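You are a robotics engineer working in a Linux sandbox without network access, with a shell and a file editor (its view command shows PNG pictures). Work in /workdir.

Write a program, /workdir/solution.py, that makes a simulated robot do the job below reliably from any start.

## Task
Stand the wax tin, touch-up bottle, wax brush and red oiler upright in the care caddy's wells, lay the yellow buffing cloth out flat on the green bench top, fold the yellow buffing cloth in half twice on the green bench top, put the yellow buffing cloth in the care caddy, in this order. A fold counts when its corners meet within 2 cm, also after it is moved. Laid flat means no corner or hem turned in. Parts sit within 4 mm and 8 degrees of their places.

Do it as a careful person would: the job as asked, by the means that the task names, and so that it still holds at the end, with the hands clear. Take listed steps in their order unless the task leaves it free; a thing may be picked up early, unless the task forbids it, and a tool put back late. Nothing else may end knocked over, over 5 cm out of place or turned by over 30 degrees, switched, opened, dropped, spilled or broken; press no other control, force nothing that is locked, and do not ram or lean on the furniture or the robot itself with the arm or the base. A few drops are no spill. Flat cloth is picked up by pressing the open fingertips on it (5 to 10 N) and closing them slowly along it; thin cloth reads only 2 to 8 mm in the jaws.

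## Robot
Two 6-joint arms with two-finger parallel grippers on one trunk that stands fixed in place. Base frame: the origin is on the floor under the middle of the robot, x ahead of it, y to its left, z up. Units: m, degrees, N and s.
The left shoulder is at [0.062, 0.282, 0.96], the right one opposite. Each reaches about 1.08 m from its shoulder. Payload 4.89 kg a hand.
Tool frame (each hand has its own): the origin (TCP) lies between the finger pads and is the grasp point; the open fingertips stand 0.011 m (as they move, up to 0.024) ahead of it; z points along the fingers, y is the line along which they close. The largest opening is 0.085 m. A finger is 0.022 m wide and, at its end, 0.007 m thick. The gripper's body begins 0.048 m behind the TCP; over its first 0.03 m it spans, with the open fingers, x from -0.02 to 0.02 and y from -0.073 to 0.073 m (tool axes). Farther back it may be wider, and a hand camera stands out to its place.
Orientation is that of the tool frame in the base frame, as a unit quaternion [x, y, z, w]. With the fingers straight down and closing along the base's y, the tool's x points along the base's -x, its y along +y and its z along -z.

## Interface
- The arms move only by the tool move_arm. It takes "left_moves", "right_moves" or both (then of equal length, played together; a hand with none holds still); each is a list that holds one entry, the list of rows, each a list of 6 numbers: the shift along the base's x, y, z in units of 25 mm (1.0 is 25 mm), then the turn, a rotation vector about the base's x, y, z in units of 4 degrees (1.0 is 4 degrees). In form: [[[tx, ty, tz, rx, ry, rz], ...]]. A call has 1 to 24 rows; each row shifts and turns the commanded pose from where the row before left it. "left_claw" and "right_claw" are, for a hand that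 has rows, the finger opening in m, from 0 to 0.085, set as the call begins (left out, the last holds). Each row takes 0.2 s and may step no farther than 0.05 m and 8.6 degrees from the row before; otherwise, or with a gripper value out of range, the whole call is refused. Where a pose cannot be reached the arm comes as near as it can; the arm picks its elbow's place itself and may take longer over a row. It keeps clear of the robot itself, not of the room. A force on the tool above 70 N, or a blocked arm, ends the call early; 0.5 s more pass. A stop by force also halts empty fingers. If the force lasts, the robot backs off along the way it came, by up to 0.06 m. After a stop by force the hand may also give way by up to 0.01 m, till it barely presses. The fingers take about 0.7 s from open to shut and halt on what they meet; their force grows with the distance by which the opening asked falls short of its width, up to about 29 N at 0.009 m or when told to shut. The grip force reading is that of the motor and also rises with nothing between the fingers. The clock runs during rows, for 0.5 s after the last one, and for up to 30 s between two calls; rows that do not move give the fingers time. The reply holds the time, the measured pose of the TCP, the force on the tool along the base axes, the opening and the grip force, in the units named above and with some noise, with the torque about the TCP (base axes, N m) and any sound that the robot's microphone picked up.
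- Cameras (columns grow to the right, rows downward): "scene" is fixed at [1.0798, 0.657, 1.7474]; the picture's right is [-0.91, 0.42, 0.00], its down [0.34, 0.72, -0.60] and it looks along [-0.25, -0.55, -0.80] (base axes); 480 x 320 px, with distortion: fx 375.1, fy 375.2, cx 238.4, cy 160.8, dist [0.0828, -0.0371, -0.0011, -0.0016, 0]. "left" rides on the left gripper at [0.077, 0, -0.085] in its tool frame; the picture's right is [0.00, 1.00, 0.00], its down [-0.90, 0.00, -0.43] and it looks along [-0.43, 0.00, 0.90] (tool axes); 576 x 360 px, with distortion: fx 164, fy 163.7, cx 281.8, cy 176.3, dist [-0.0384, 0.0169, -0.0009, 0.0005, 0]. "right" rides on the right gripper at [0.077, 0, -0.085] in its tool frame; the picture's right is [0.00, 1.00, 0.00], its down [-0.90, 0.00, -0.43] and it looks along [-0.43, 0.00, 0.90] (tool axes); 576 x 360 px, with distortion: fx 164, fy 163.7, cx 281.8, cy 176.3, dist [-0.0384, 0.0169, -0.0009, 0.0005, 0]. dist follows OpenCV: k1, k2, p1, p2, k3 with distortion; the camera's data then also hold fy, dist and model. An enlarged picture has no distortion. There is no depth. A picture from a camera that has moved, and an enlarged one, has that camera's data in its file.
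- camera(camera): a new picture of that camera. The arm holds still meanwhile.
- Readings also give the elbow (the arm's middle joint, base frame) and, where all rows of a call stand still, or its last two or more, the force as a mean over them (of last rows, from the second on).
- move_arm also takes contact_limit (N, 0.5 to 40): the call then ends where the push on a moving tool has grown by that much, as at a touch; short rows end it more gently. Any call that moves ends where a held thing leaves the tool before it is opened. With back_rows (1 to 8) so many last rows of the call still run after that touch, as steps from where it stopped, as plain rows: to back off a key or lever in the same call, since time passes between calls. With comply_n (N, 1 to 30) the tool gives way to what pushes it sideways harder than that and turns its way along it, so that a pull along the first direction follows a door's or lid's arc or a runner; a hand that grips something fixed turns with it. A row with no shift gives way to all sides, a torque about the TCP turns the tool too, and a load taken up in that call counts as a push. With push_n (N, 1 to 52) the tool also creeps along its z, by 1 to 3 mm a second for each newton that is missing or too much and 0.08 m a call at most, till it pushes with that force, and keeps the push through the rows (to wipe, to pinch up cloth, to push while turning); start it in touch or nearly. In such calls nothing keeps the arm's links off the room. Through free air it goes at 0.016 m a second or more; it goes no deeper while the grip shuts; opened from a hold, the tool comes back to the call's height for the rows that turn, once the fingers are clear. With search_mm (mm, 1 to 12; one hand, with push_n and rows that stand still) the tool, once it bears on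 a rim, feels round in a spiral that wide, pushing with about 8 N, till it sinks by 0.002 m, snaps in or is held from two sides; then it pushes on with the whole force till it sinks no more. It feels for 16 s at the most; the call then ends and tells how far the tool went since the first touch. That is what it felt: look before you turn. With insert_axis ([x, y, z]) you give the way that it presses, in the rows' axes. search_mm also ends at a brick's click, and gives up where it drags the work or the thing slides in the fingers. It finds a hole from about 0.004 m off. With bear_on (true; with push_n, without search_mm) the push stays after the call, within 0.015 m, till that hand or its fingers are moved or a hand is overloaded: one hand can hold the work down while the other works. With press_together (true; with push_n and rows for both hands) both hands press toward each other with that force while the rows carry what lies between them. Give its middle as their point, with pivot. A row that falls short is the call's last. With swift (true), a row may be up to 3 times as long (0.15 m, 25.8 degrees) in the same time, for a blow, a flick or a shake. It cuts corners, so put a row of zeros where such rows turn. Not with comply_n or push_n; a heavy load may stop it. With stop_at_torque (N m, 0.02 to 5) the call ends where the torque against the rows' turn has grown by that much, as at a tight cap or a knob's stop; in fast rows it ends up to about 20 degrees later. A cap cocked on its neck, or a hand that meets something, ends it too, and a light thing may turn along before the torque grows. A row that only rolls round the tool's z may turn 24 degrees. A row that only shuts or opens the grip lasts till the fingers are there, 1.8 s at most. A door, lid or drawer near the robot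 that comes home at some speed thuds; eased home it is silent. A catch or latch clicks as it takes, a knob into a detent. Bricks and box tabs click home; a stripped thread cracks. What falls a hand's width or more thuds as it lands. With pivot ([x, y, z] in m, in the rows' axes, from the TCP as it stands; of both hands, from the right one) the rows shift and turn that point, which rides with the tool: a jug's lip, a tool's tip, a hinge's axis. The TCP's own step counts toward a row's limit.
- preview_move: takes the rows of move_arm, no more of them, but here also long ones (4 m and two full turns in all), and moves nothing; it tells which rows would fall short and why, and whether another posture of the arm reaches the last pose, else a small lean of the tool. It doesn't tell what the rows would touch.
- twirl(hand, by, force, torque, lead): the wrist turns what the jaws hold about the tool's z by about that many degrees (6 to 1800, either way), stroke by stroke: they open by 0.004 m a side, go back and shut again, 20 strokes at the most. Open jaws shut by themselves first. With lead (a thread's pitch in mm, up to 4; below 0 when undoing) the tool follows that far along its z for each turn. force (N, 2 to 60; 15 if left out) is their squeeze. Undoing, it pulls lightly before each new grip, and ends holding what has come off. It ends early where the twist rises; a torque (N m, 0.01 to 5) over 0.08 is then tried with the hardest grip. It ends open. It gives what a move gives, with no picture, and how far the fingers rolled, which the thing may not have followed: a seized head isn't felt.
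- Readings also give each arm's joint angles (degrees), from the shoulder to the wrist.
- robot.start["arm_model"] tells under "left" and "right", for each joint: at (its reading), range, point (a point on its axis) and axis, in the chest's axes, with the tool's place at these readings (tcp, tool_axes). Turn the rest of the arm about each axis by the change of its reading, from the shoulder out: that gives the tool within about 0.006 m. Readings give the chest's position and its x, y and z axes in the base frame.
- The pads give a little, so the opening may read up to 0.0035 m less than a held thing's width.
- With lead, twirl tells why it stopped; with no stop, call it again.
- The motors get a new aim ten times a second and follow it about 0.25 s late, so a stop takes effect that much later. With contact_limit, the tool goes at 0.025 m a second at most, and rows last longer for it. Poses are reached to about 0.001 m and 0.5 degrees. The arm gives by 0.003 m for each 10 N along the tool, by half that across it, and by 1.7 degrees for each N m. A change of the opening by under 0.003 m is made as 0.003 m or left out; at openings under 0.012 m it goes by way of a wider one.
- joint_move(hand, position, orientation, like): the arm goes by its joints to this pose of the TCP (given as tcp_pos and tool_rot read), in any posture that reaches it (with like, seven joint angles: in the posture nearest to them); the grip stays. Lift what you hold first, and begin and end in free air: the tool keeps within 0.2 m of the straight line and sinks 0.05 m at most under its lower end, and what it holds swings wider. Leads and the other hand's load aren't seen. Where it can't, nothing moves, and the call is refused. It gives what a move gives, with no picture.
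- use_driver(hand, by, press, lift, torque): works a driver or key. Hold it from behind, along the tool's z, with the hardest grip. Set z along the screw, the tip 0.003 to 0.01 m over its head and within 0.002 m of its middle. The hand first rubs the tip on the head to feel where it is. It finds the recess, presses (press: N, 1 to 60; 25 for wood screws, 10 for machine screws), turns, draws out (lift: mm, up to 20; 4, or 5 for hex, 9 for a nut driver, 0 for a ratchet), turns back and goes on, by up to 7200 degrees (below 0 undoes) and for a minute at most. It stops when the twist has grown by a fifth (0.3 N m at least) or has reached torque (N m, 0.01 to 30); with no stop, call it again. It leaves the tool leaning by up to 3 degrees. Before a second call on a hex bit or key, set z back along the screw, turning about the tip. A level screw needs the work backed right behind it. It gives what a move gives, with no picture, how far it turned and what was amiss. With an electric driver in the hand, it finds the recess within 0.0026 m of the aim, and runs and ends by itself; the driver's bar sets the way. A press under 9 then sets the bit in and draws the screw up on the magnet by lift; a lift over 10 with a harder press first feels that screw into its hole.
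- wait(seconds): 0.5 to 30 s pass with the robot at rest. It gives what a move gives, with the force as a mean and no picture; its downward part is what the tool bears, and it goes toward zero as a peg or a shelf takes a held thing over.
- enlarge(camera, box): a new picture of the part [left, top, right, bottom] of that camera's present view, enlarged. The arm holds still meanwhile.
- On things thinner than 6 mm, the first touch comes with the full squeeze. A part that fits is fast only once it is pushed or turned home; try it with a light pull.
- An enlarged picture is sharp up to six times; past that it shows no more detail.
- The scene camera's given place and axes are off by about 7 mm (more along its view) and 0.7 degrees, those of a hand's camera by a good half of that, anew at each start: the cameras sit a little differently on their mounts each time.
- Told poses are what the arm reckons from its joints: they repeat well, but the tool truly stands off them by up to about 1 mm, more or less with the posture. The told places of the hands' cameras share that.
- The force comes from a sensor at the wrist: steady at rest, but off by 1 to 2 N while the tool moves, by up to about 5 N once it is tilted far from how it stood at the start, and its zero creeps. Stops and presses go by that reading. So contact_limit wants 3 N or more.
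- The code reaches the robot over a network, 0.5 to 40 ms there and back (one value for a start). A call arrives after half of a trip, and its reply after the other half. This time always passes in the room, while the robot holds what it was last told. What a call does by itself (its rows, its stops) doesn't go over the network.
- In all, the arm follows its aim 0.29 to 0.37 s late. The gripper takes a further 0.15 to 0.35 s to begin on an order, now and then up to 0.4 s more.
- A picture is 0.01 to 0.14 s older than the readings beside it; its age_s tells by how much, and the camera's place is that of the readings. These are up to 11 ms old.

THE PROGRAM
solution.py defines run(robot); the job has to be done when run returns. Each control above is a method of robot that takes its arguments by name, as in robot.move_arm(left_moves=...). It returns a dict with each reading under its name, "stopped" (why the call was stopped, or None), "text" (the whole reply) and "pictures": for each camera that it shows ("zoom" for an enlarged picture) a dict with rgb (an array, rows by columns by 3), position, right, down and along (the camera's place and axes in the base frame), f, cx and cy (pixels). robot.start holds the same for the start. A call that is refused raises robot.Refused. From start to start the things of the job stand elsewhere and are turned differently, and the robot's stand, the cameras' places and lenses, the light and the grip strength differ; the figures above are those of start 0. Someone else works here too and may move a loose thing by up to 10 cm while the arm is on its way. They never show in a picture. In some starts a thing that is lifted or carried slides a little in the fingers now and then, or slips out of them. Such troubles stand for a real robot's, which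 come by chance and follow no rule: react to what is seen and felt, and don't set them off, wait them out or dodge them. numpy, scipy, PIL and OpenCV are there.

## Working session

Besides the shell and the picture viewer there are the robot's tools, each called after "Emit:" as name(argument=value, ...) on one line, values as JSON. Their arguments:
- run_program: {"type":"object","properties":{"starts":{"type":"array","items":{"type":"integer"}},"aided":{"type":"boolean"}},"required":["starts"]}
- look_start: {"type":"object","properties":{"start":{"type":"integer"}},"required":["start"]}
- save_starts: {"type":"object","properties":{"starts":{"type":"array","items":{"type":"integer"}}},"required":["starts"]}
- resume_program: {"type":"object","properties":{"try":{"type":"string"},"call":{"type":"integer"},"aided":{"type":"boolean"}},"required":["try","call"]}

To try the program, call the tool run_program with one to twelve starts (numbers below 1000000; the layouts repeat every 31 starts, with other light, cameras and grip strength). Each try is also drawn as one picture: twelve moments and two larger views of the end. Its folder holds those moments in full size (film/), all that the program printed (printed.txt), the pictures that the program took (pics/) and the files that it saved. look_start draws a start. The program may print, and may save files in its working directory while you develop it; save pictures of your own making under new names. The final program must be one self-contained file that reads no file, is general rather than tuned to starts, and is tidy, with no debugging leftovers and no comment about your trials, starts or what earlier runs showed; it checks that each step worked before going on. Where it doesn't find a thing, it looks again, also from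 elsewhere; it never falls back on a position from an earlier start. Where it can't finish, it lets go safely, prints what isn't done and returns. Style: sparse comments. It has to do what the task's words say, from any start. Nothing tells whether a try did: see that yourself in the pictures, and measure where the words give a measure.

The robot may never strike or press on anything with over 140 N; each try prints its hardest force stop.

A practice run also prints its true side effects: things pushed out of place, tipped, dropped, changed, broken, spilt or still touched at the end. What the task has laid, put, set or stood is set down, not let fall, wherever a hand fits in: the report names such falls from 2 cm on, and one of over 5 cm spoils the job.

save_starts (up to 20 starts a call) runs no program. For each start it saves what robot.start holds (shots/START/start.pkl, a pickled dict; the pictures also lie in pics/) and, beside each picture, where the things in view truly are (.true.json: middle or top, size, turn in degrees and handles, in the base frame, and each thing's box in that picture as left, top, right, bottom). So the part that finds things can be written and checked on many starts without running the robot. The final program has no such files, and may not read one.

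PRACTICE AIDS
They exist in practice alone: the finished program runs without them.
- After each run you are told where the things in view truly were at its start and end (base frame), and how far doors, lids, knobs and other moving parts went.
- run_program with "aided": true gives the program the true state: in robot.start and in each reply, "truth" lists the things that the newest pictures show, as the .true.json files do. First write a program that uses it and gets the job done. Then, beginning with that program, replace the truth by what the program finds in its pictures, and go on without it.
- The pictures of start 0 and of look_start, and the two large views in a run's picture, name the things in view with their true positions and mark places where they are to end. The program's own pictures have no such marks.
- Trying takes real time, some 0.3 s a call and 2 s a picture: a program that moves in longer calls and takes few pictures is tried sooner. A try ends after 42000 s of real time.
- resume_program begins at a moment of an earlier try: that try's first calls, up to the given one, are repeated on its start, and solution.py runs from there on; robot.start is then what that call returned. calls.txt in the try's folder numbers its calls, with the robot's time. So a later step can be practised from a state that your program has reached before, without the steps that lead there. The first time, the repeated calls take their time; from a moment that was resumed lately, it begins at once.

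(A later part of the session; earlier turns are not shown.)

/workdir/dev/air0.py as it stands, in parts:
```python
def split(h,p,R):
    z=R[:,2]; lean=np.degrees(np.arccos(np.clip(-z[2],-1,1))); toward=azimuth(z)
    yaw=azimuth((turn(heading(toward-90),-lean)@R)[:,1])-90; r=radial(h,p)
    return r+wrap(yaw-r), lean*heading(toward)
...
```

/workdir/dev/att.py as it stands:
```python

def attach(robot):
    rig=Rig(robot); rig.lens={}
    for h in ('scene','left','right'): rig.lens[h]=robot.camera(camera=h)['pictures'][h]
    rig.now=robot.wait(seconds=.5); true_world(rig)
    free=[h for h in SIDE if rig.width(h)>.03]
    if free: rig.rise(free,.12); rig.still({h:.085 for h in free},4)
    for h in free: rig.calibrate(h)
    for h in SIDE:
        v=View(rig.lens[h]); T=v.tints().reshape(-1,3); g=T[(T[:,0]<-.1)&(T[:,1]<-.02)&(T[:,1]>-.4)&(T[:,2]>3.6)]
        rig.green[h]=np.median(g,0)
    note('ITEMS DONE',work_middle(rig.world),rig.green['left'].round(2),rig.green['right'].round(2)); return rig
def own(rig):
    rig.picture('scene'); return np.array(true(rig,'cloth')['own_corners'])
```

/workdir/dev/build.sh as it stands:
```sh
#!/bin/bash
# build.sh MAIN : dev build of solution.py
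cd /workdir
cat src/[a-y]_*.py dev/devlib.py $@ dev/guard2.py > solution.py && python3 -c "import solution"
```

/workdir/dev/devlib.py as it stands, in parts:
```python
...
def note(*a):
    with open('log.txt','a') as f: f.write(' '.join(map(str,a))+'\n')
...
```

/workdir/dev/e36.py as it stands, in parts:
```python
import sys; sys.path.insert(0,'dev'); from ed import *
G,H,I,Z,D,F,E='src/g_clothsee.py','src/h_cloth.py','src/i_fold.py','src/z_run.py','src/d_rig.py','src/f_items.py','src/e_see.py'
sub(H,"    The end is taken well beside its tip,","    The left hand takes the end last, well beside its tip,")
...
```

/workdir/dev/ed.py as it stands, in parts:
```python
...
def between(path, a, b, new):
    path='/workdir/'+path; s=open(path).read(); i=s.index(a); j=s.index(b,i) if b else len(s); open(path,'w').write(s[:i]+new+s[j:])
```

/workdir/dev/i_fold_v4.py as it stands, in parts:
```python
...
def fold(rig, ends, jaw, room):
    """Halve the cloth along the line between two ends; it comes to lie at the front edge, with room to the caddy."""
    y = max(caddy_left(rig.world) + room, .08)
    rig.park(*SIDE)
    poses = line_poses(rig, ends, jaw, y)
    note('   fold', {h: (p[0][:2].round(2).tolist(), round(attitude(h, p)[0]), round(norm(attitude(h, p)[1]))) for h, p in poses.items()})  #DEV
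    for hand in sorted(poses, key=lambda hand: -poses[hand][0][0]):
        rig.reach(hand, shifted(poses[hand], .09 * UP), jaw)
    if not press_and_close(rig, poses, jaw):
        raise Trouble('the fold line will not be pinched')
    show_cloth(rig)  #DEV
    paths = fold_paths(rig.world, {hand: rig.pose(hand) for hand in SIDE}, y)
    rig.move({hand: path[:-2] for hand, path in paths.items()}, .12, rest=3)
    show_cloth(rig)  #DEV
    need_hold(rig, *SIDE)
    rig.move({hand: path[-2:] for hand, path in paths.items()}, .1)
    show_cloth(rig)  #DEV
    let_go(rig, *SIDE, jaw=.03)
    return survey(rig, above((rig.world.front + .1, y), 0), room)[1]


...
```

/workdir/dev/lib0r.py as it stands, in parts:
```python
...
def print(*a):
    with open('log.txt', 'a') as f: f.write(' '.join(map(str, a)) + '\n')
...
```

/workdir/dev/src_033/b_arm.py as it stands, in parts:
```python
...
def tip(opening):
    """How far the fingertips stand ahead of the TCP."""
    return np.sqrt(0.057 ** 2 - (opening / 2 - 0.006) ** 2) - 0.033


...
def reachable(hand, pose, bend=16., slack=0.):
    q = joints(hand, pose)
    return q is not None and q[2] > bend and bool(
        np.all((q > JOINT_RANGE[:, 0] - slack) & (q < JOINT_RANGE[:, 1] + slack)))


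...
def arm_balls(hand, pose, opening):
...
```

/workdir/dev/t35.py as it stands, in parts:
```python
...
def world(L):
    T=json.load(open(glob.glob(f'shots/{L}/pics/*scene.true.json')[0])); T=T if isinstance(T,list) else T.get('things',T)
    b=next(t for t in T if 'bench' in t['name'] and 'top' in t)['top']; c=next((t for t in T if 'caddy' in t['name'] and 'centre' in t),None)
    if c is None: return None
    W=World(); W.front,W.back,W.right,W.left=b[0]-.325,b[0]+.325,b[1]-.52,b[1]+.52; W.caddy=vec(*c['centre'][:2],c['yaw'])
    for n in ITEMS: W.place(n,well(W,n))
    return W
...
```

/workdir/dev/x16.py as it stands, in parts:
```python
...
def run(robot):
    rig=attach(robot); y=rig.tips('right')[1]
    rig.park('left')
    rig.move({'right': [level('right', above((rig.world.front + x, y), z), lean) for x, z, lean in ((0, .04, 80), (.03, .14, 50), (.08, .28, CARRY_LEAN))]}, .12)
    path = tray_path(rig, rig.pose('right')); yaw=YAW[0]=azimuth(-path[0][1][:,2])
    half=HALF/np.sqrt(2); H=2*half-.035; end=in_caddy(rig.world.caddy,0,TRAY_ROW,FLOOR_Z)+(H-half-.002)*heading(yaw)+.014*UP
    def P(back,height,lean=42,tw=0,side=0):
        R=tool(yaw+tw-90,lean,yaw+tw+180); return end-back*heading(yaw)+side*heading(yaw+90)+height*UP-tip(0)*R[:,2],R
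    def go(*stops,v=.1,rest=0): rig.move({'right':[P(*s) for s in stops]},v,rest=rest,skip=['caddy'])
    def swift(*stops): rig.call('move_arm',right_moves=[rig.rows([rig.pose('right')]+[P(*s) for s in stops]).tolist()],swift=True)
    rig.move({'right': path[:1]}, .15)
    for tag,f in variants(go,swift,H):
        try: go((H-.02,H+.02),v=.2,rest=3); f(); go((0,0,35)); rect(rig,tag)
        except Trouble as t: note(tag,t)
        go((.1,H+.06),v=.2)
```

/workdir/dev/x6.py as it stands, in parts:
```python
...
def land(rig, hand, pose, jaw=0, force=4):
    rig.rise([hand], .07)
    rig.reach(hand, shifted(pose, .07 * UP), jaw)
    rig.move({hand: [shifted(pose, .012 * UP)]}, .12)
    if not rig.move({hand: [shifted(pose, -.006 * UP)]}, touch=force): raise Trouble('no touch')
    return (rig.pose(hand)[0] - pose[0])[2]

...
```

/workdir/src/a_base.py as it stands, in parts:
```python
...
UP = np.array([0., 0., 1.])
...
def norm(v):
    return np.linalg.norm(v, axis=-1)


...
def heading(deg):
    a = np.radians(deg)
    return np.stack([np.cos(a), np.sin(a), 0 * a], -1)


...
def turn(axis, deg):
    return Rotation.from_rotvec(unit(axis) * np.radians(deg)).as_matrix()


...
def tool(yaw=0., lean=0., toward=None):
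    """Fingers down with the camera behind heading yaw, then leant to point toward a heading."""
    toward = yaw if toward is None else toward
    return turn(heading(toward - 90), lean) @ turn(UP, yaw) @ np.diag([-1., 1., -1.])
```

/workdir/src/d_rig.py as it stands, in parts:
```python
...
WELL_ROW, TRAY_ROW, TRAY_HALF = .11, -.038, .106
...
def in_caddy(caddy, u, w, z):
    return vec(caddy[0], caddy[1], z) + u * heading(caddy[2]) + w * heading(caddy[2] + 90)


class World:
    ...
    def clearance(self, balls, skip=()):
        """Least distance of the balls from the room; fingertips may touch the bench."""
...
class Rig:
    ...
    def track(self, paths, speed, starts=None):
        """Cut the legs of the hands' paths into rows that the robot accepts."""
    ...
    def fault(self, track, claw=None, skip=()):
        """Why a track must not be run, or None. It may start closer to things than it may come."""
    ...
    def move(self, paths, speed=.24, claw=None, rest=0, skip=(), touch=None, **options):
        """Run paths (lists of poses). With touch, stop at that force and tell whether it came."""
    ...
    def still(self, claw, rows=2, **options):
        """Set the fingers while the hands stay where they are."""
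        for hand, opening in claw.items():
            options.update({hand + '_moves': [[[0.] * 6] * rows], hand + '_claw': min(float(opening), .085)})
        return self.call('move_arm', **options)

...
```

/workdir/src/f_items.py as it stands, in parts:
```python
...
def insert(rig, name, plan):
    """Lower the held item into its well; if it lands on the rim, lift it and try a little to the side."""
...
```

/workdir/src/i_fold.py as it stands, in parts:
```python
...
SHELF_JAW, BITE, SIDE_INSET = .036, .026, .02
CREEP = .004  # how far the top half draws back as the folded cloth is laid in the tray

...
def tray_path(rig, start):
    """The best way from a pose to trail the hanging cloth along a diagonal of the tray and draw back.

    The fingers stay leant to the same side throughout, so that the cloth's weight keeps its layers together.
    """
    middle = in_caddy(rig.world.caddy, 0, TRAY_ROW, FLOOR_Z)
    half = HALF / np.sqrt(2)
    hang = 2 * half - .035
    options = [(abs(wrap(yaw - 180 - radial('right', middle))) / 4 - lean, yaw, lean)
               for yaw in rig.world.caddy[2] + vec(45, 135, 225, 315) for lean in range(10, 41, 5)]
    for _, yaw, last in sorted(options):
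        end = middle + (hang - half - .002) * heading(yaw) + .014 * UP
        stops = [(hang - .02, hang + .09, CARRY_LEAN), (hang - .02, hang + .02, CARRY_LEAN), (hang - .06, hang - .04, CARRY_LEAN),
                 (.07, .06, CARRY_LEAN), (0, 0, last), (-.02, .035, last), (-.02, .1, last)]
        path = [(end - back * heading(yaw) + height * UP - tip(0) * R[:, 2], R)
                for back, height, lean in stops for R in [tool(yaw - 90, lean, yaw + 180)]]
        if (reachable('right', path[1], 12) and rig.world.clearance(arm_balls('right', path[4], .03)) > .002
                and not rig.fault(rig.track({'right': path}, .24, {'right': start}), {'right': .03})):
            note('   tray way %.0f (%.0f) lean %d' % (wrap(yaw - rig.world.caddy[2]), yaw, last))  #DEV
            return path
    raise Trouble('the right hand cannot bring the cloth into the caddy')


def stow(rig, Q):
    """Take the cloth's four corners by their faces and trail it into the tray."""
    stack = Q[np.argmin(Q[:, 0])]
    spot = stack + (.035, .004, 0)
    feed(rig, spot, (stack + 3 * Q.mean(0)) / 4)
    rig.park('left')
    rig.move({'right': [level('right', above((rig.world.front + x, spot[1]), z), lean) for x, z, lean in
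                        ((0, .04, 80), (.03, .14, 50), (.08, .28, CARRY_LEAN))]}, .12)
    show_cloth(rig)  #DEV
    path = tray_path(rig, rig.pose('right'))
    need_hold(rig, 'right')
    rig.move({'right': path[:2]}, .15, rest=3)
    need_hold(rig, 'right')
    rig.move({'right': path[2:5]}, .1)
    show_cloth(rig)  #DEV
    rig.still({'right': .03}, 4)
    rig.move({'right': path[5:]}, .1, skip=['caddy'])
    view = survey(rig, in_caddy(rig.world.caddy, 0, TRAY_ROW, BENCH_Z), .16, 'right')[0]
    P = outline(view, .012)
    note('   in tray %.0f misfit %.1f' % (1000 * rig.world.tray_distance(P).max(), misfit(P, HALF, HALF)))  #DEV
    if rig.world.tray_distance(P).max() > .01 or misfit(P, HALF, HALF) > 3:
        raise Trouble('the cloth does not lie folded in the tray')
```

View /workdir/runs/038_start173/top.png

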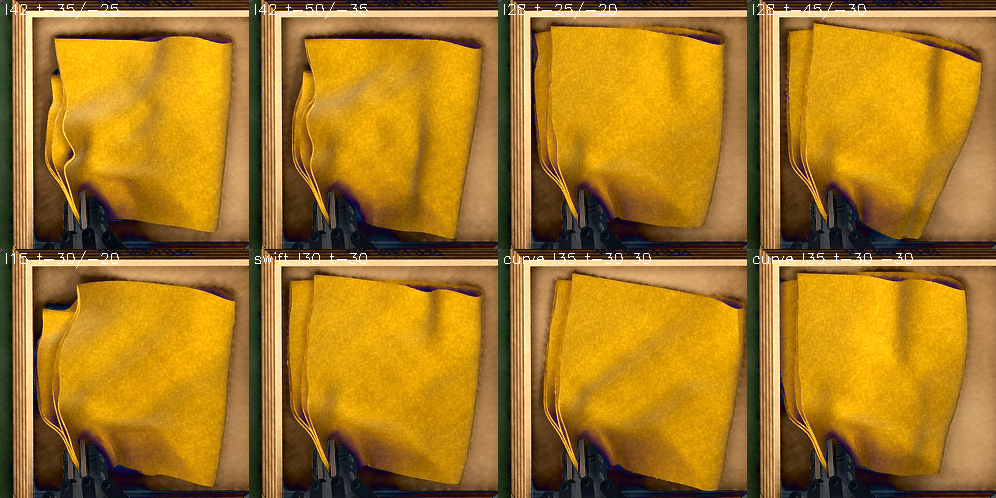

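```bash
cd /workdir && cat > dev/x17.py <<'EOF'
CARRY_LEAN=33
def variants(go,swift,H):
    def c(l,t,d): return ('l%d t%d %d'%(l,t,d*1000),lambda:go((H-.02,H+.02,l,t,-.01),(H-.05,H-.04,l,t,d/2-.01),(.07,.06,max(l,30),t*.7,d-.01)))
    return [c(33,-25,.025),c(33,-25,.025),c(33,-12,.025),c(33,0,.025),c(38,-25,.025),c(29,-20,.025),c(33,-25,.045),c(33,-25,.025)]
EOF
sed -i 's/try: go((H-.02,H+.02),v=.2,rest=3)/try: go((H-.02,H+.02,CARRY_LEAN),v=.2,rest=3)/; s/go((.1,H+.06),v=.2)/go((.1,H+.06,CARRY_LEAN),v=.2)/' dev/x16.py; bash dev/build.sh dev/att.py src/z_run.py dev/x16.py dev/x17.py
```

```text
(no output)
```

Emit:
resume_program(try="035_start173", call=410, aided=true)

```text
start 173: the program ran to its end; ended at 721 s after 52 calls; force stops 0; side effects: ck cloth is still touched; picture: runs/039_start173/film.png
truly, at the start (base frame, m): care caddy middle [0.847, -0.395, 0.753], turned 133.0 degrees; small wax tin middle [0.88, -0.025, 0.76], turned 170.0 degrees; touch-up bottle middle [0.705, -0.035, 0.783], turned 72.0 degrees; wax brush middle [0.679, 0.321, 0.782], turned 65.0 degrees; red oiler middle [0.746, 0.161, 0.782], turned -6.0 degrees; yellow buffing cloth middle [0.823, 0.239, 0.763], its own corners [[0.752, 0.214, 0.741], [0.835, 0.15, 0.741], [0.823, 0.174, 0.778], [0.805, 0.37, 0.741]], 19% lying open; green bench top top [0.92, -0.125, 0.74], turned -90.0 degrees; care caddy top [0.875, -0.369, 0.746], turned 133.0 degrees; model drawer middle [0.704, 0.545, 0.765], turned -93.0 degrees; bed slat middle [0.89, 0.488, 0.753], turned -90.0 degrees; bed slat middle [0.89, 0.529, 0.753], turned -90.0 degrees
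truly, at the end (base frame, m): care caddy middle [0.847, -0.395, 0.753], turned 133.0 degrees; small wax tin middle [0.818, -0.527, 0.766], turned 165.0 degrees; touch-up bottle middle [0.772, -0.477, 0.789], turned 46.0 degrees; wax brush middle [0.736, -0.439, 0.788], turned -1.0 degrees; red oiler middle [0.704, -0.404, 0.788], turned -69.0 degrees; yellow buffing cloth middle [0.897, -0.365, 0.939], its own corners [[0.876, -0.363, 1.048], [0.878, -0.363, 1.047], [0.878, -0.363, 1.048], [0.875, -0.364, 1.047]], 10% lying open; green bench top top [0.92, -0.125, 0.74], turned -90.0 degrees; care caddy top [0.875, -0.369, 0.746], turned 133.0 degrees; model drawer middle [0.704, 0.545, 0.765], turned -93.0 degrees
```

View /workdir/runs/039_start173/top.png

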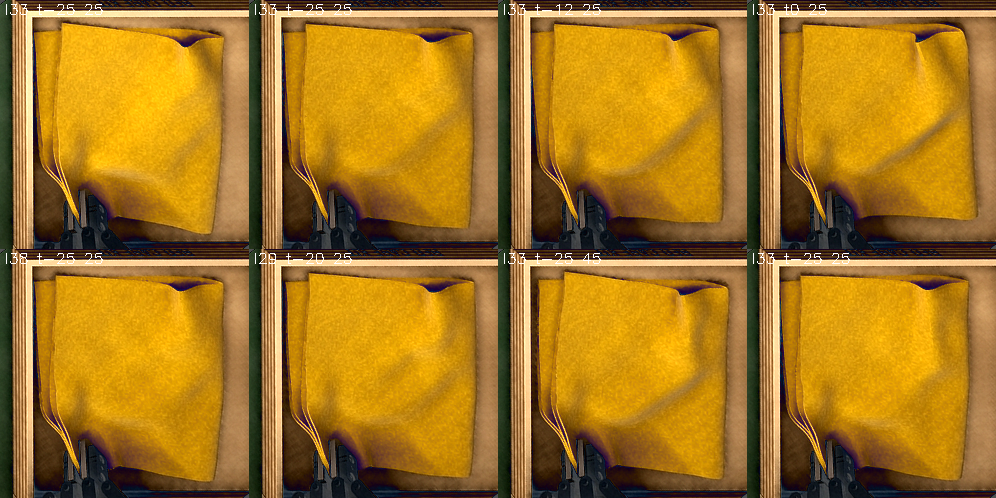

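```bash
cd /workdir && cat > dev/creep.py <<'EOF'
import sys,glob,re,numpy as np
def H(a): return np.array([np.cos(np.radians(a)),np.sin(np.radians(a))])
for d in sorted(sum([glob.glob(f'runs/{r}_*') for r in sys.argv[1:]],[])):
    T=open(d+'/log.txt').read()
    if 'in tray' not in T: continue
    T=T[:T.index('in tray')]; T=T[T.rindex('STEP second_fold'):]
    Cs=lambda S:[np.array(eval(l.strip()[6:l.strip().index(']]')+2])) for l in S.split('\n') if l.startswith('   cloth')]
    up=next(C for C in Cs(T) if C[:,2].max()>300)[:,2]>300
    yaw=float(re.search(r'tray way \S+ \((\S+)\)',T).group(1))
    def off(C,diag): o=(C[up].mean(0)-C[~up].mean(0))[:2]; return '(%3.0f,%3.0f)'%(o@H(diag-45),o@H(diag+45))
    sp=lambda C:'%2.0f'%np.linalg.norm(C[:,None]-C,axis=-1).max()
    A,B=Cs(T[:T.index('STEP stow')])[-1],Cs(T)[-1]
    print(d[5:8],d[14:],'bench',off(A,188),sp(A),'tray',off(B,yaw),sp(B),'dz',np.ptp(B[:,2]))
EOF
python3 dev/creep.py 030 033 035
```

```text
030 101 bench ( -4,  9) 14 tray ( -8,  6) 17 dz 7
030 103 bench (  7, -4) 13 tray (  3, -8) 14 dz 5
030 108 bench (  6,  2)  9 tray (  1, -2)  6 dz 5
030 116 bench ( -3,  5) 11 tray ( -7, -0) 12 dz 7
030 120 bench (  3, -2) 10 tray ( -1, -5) 11 dz 4
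033 125 bench ( -1,  7) 14 tray ( -7,  2) 17 dz 5
033 133 bench (  4,  0)  6 tray ( -0, -5) 11 dz 3
033 141 bench ( -4,  7) 12 tray ( -9,  2) 14 dz 9
033 144 bench (  4, -5) 12 tray ( -2, -8) 14 dz 7
033 148 bench (  3,  4)  7 tray ( -4,  2)  9 dz 4
033 153 bench ( -2,  9) 14 tray ( -7,  4) 15 dz 10
033 154 bench (  2,  3)  9 tray ( -4, -0)  9 dz 6
035 155 bench (  0,  1)  6 tray ( -5, -1)  7 dz 5
035 157 bench (  7,  4) 10 tray (  3, -1) 14 dz 13
035 159 bench (  1,  3)  6 tray ( -3, -1)  7 dz 5
035 160 bench (  0,  0)  5 tray ( -4, -3) 13 dz 8
035 165 bench ( -6,  3)  8 tray (-12, -1) 15 dz 6
035 169 bench (  0,  3)  7 tray ( -5, -3) 15 dz 5
035 171 bench (  7,  2) 10 tray (  2, -3)  7 dz 5
035 173 bench (  1, -1)  5 tray ( -3, -4)  7 dz 4
```

```bash
cd /workdir && cat > dev/e37.py <<'EOF'
import sys; sys.path.insert(0,'dev'); from ed import *
I='src/i_fold.py'
between(I,"        stops = [(hang - .02, hang + .09","        if (reachable('right', path[1], 12)",'''        stops = [(hang - .02, 0, hang + .09, CARRY_LEAN, -28), (hang - .02, 0, hang + .02, 35, -28), (hang - .05, .008, hang - .04, 35, -28),
                 (.07, .015, .06, 35, -20), (0, 0, 0, last, 0), (-.02, 0, .035, last, 0), (-.02, 0, .1, last, 0)]
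        path = [(end + turn(UP, yaw) @ (-back, aside, height) - tip(0) * R[:, 2], R)
                for back, aside, height, lean, twist in stops for R in [tool(yaw + twist - 90, lean, yaw + twist + 180)]]
''')
sub(I,"keeps its layers together.\n","keeps its layers together,\n    and are turned so that its open side lands outward.\n")
EOF
python3 dev/e37.py; python3 - <<'EOF'
import sys; sys.path.insert(0,'/workdir/dev'); from ed import *
between('dev/x15.py',"    M=in_caddy(rig.world.caddy,0,TRAY_ROW,.9)","    rig.still({'right': .03}, 4)","    rig.move({'right': path[2:5]}, .1)\n")
EOF
bash dev/build.sh dev/att.py src/z_run.py dev/x15.py
```

```text
(no output)
```

Emit:
resume_program(try="035_start173", call=410, aided=true)

```text
start 173: the program ran to its end; ended at 659 s after 17 calls; force stops 0; side effects: none; picture: runs/040_start173/film.png
truly, at the start (base frame, m): care caddy middle [0.847, -0.395, 0.753], turned 133.0 degrees; small wax tin middle [0.88, -0.025, 0.76], turned 170.0 degrees; touch-up bottle middle [0.705, -0.035, 0.783], turned 72.0 degrees; wax brush middle [0.679, 0.321, 0.782], turned 65.0 degrees; red oiler middle [0.746, 0.161, 0.782], turned -6.0 degrees; yellow buffing cloth middle [0.823, 0.239, 0.763], its own corners [[0.752, 0.214, 0.741], [0.835, 0.15, 0.741], [0.823, 0.174, 0.778], [0.805, 0.37, 0.741]], 19% lying open; green bench top top [0.92, -0.125, 0.74], turned -90.0 degrees; care caddy top [0.875, -0.369, 0.746], turned 133.0 degrees; model drawer middle [0.704, 0.545, 0.765], turned -93.0 degrees; bed slat middle [0.89, 0.488, 0.753], turned -90.0 degrees; bed slat middle [0.89, 0.529, 0.753], turned -90.0 degrees
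truly, at the end (base frame, m): care caddy middle [0.847, -0.395, 0.753], turned 133.0 degrees; small wax tin middle [0.818, -0.527, 0.766], turned 165.0 degrees; touch-up bottle middle [0.772, -0.477, 0.789], turned 46.0 degrees; wax brush middle [0.736, -0.439, 0.788], turned -1.0 degrees; red oiler middle [0.704, -0.404, 0.788], turned -69.0 degrees; yellow buffing cloth middle [0.867, -0.372, 0.751], its own corners [[0.754, -0.356, 0.749], [0.76, -0.354, 0.75], [0.761, -0.353, 0.752], [0.752, -0.356, 0.747]], 26% lying open; green bench top top [0.92, -0.125, 0.74], turned -90.0 degrees; care caddy top [0.875, -0.369, 0.746], turned 133.0 degrees; model drawer middle [0.704, 0.545, 0.765], turned -93.0 degrees
```

View /workdir/runs/040_start173/top.png

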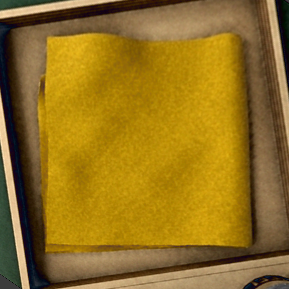

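```bash
cd /workdir && cat > dev/x17.py <<'EOF'
def variants(go,swift,H):
    def j(b,h,t=0,l=42,d=0): return ('b%d h%d t%d l%d d%d'%(b*1000,h*1000,t,l,d*1000),lambda:go((H-.02,H+.02,42,t),(H-.06,H-.04,42,t),(b,h,l,t,d),(.06,.055,35,t/2)))
    return [j(.13,.075),j(.155,.075),j(.11,.08),j(.13,.075,-15),j(.13,.08,0,15),j(.11,.09,0,0),j(.13,.1,0,42,-.03),j(.13,.075)]
EOF
sed -i 's/yaw=YAW\[0\]=azimuth(-path\[0\]\[1\]\[:,2\])/yaw=YAW[0]=azimuth(-path[4][1][:,2])/' dev/x16.py; bash dev/build.sh dev/att.py src/z_run.py dev/x16.py dev/x17.py
```

```text
(no output)
```

Emit:
resume_program(try="035_start173", call=410, aided=true)

```text
start 173: the program ran to its end; ended at 720 s after 52 calls; force stops 0; side effects: ck cloth is still touched; picture: runs/041_start173/film.png
truly, at the start (base frame, m): care caddy middle [0.847, -0.395, 0.753], turned 133.0 degrees; small wax tin middle [0.88, -0.025, 0.76], turned 170.0 degrees; touch-up bottle middle [0.705, -0.035, 0.783], turned 72.0 degrees; wax brush middle [0.679, 0.321, 0.782], turned 65.0 degrees; red oiler middle [0.746, 0.161, 0.782], turned -6.0 degrees; yellow buffing cloth middle [0.823, 0.239, 0.763], its own corners [[0.752, 0.214, 0.741], [0.835, 0.15, 0.741], [0.823, 0.174, 0.778], [0.805, 0.37, 0.741]], 19% lying open; green bench top top [0.92, -0.125, 0.74], turned -90.0 degrees; care caddy top [0.875, -0.369, 0.746], turned 133.0 degrees; model drawer middle [0.704, 0.545, 0.765], turned -93.0 degrees; bed slat middle [0.89, 0.488, 0.753], turned -90.0 degrees; bed slat middle [0.89, 0.529, 0.753], turned -90.0 degrees
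truly, at the end (base frame, m): care caddy middle [0.847, -0.395, 0.753], turned 133.0 degrees; small wax tin middle [0.818, -0.527, 0.766], turned 165.0 degrees; touch-up bottle middle [0.772, -0.477, 0.789], turned 46.0 degrees; wax brush middle [0.736, -0.439, 0.788], turned -1.0 degrees; red oiler middle [0.704, -0.404, 0.788], turned -69.0 degrees; yellow buffing cloth middle [0.901, -0.365, 0.94], its own corners [[0.872, -0.363, 1.045], [0.874, -0.362, 1.044], [0.874, -0.363, 1.046], [0.871, -0.365, 1.045]], 10% lying open; green bench top top [0.92, -0.125, 0.74], turned -90.0 degrees; care caddy top [0.875, -0.369, 0.746], turned 133.0 degrees; model drawer middle [0.704, 0.545, 0.765], turned -93.0 degrees
```

View /workdir/runs/041_start173/top.png

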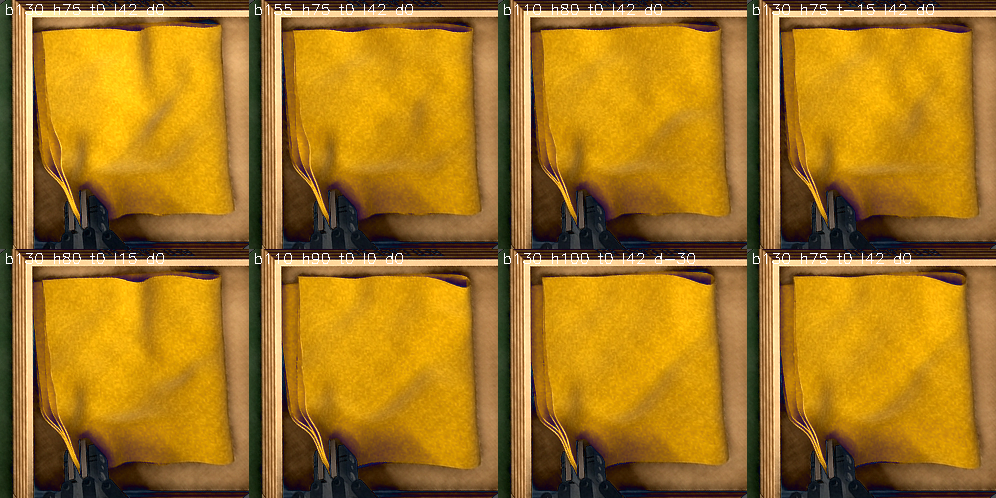

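```bash
cd /workdir && cat > dev/e38.py <<'EOF'
import sys; sys.path.insert(0,'dev'); from ed import *
I='src/i_fold.py'
between(I,"        stops = [(hang - .02, 0, hang + .09","            note('   tray way",'''        stops = [(hang - .02, hang + .09, CARRY_LEAN), (hang - .02, hang + .02, CARRY_LEAN), (hang - .06, hang - .04, CARRY_LEAN),
                 (hang - .065, .075, CARRY_LEAN), (.06, .055, 35), (0, 0, last), (-.02, .035, last), (-.02, .1, last)]
        path = [(end - back * heading(yaw) + height * UP - tip(0) * R[:, 2], R)
                for back, height, lean in stops for R in [tool(yaw - 90, lean, yaw + 180)]]
        if (reachable('right', path[1], 12) and rig.world.clearance(arm_balls('right', path[-3], .03)) > .002
                and not rig.fault(rig.track({'right': path}, .24, {'right': start}), {'right': .03})):
''')
sub(I,"keeps its layers together,\n    and are turned so that its open side lands outward.\n","keeps its layers together.\n    They come down steeply at first, which opens the side corners out before these land.\n")
sub(I,"path[2:5]","path[2:-2]"); sub(I,"path[5:]","path[-2:]")
sub(I,"CREEP = .004","CREEP = .005")
EOF
python3 dev/e38.py; bash dev/build.sh src/z_run.py; bash dev/sm3.sh mk4.py 19 21 23 24 25 26 27 28 | cut -c1-40,110-330; cp -r src dev/src_042
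```

```text
19 sim 401.9999999999897     fold {'left 45 (209) lean 35 STOWED 288 
21 sim 399.79999999998984     fold {'lefay 45 (134) lean 35 STOWED 288 
23 sim 406.8999999999895     fold {'leftay 135 (183) lean 35 STOWED 289 
24 sim 342.799999999992     fold {'left'5 (150) lean 35 STOWED 246 
25 sim 397.0999999999899     fold {'left 45 (202) lean 35 STOWED 287 
26 sim 347.09999999999184     fold {'lefy -45 (170) lean 35 STOWED 247 
27 sim 403.99999999998965     fold {'lefway -45 (211) lean 35 STOWED 288 
28 sim 347.8999999999918     fold {'left135 (184) lean 35 STOWED 247 
```

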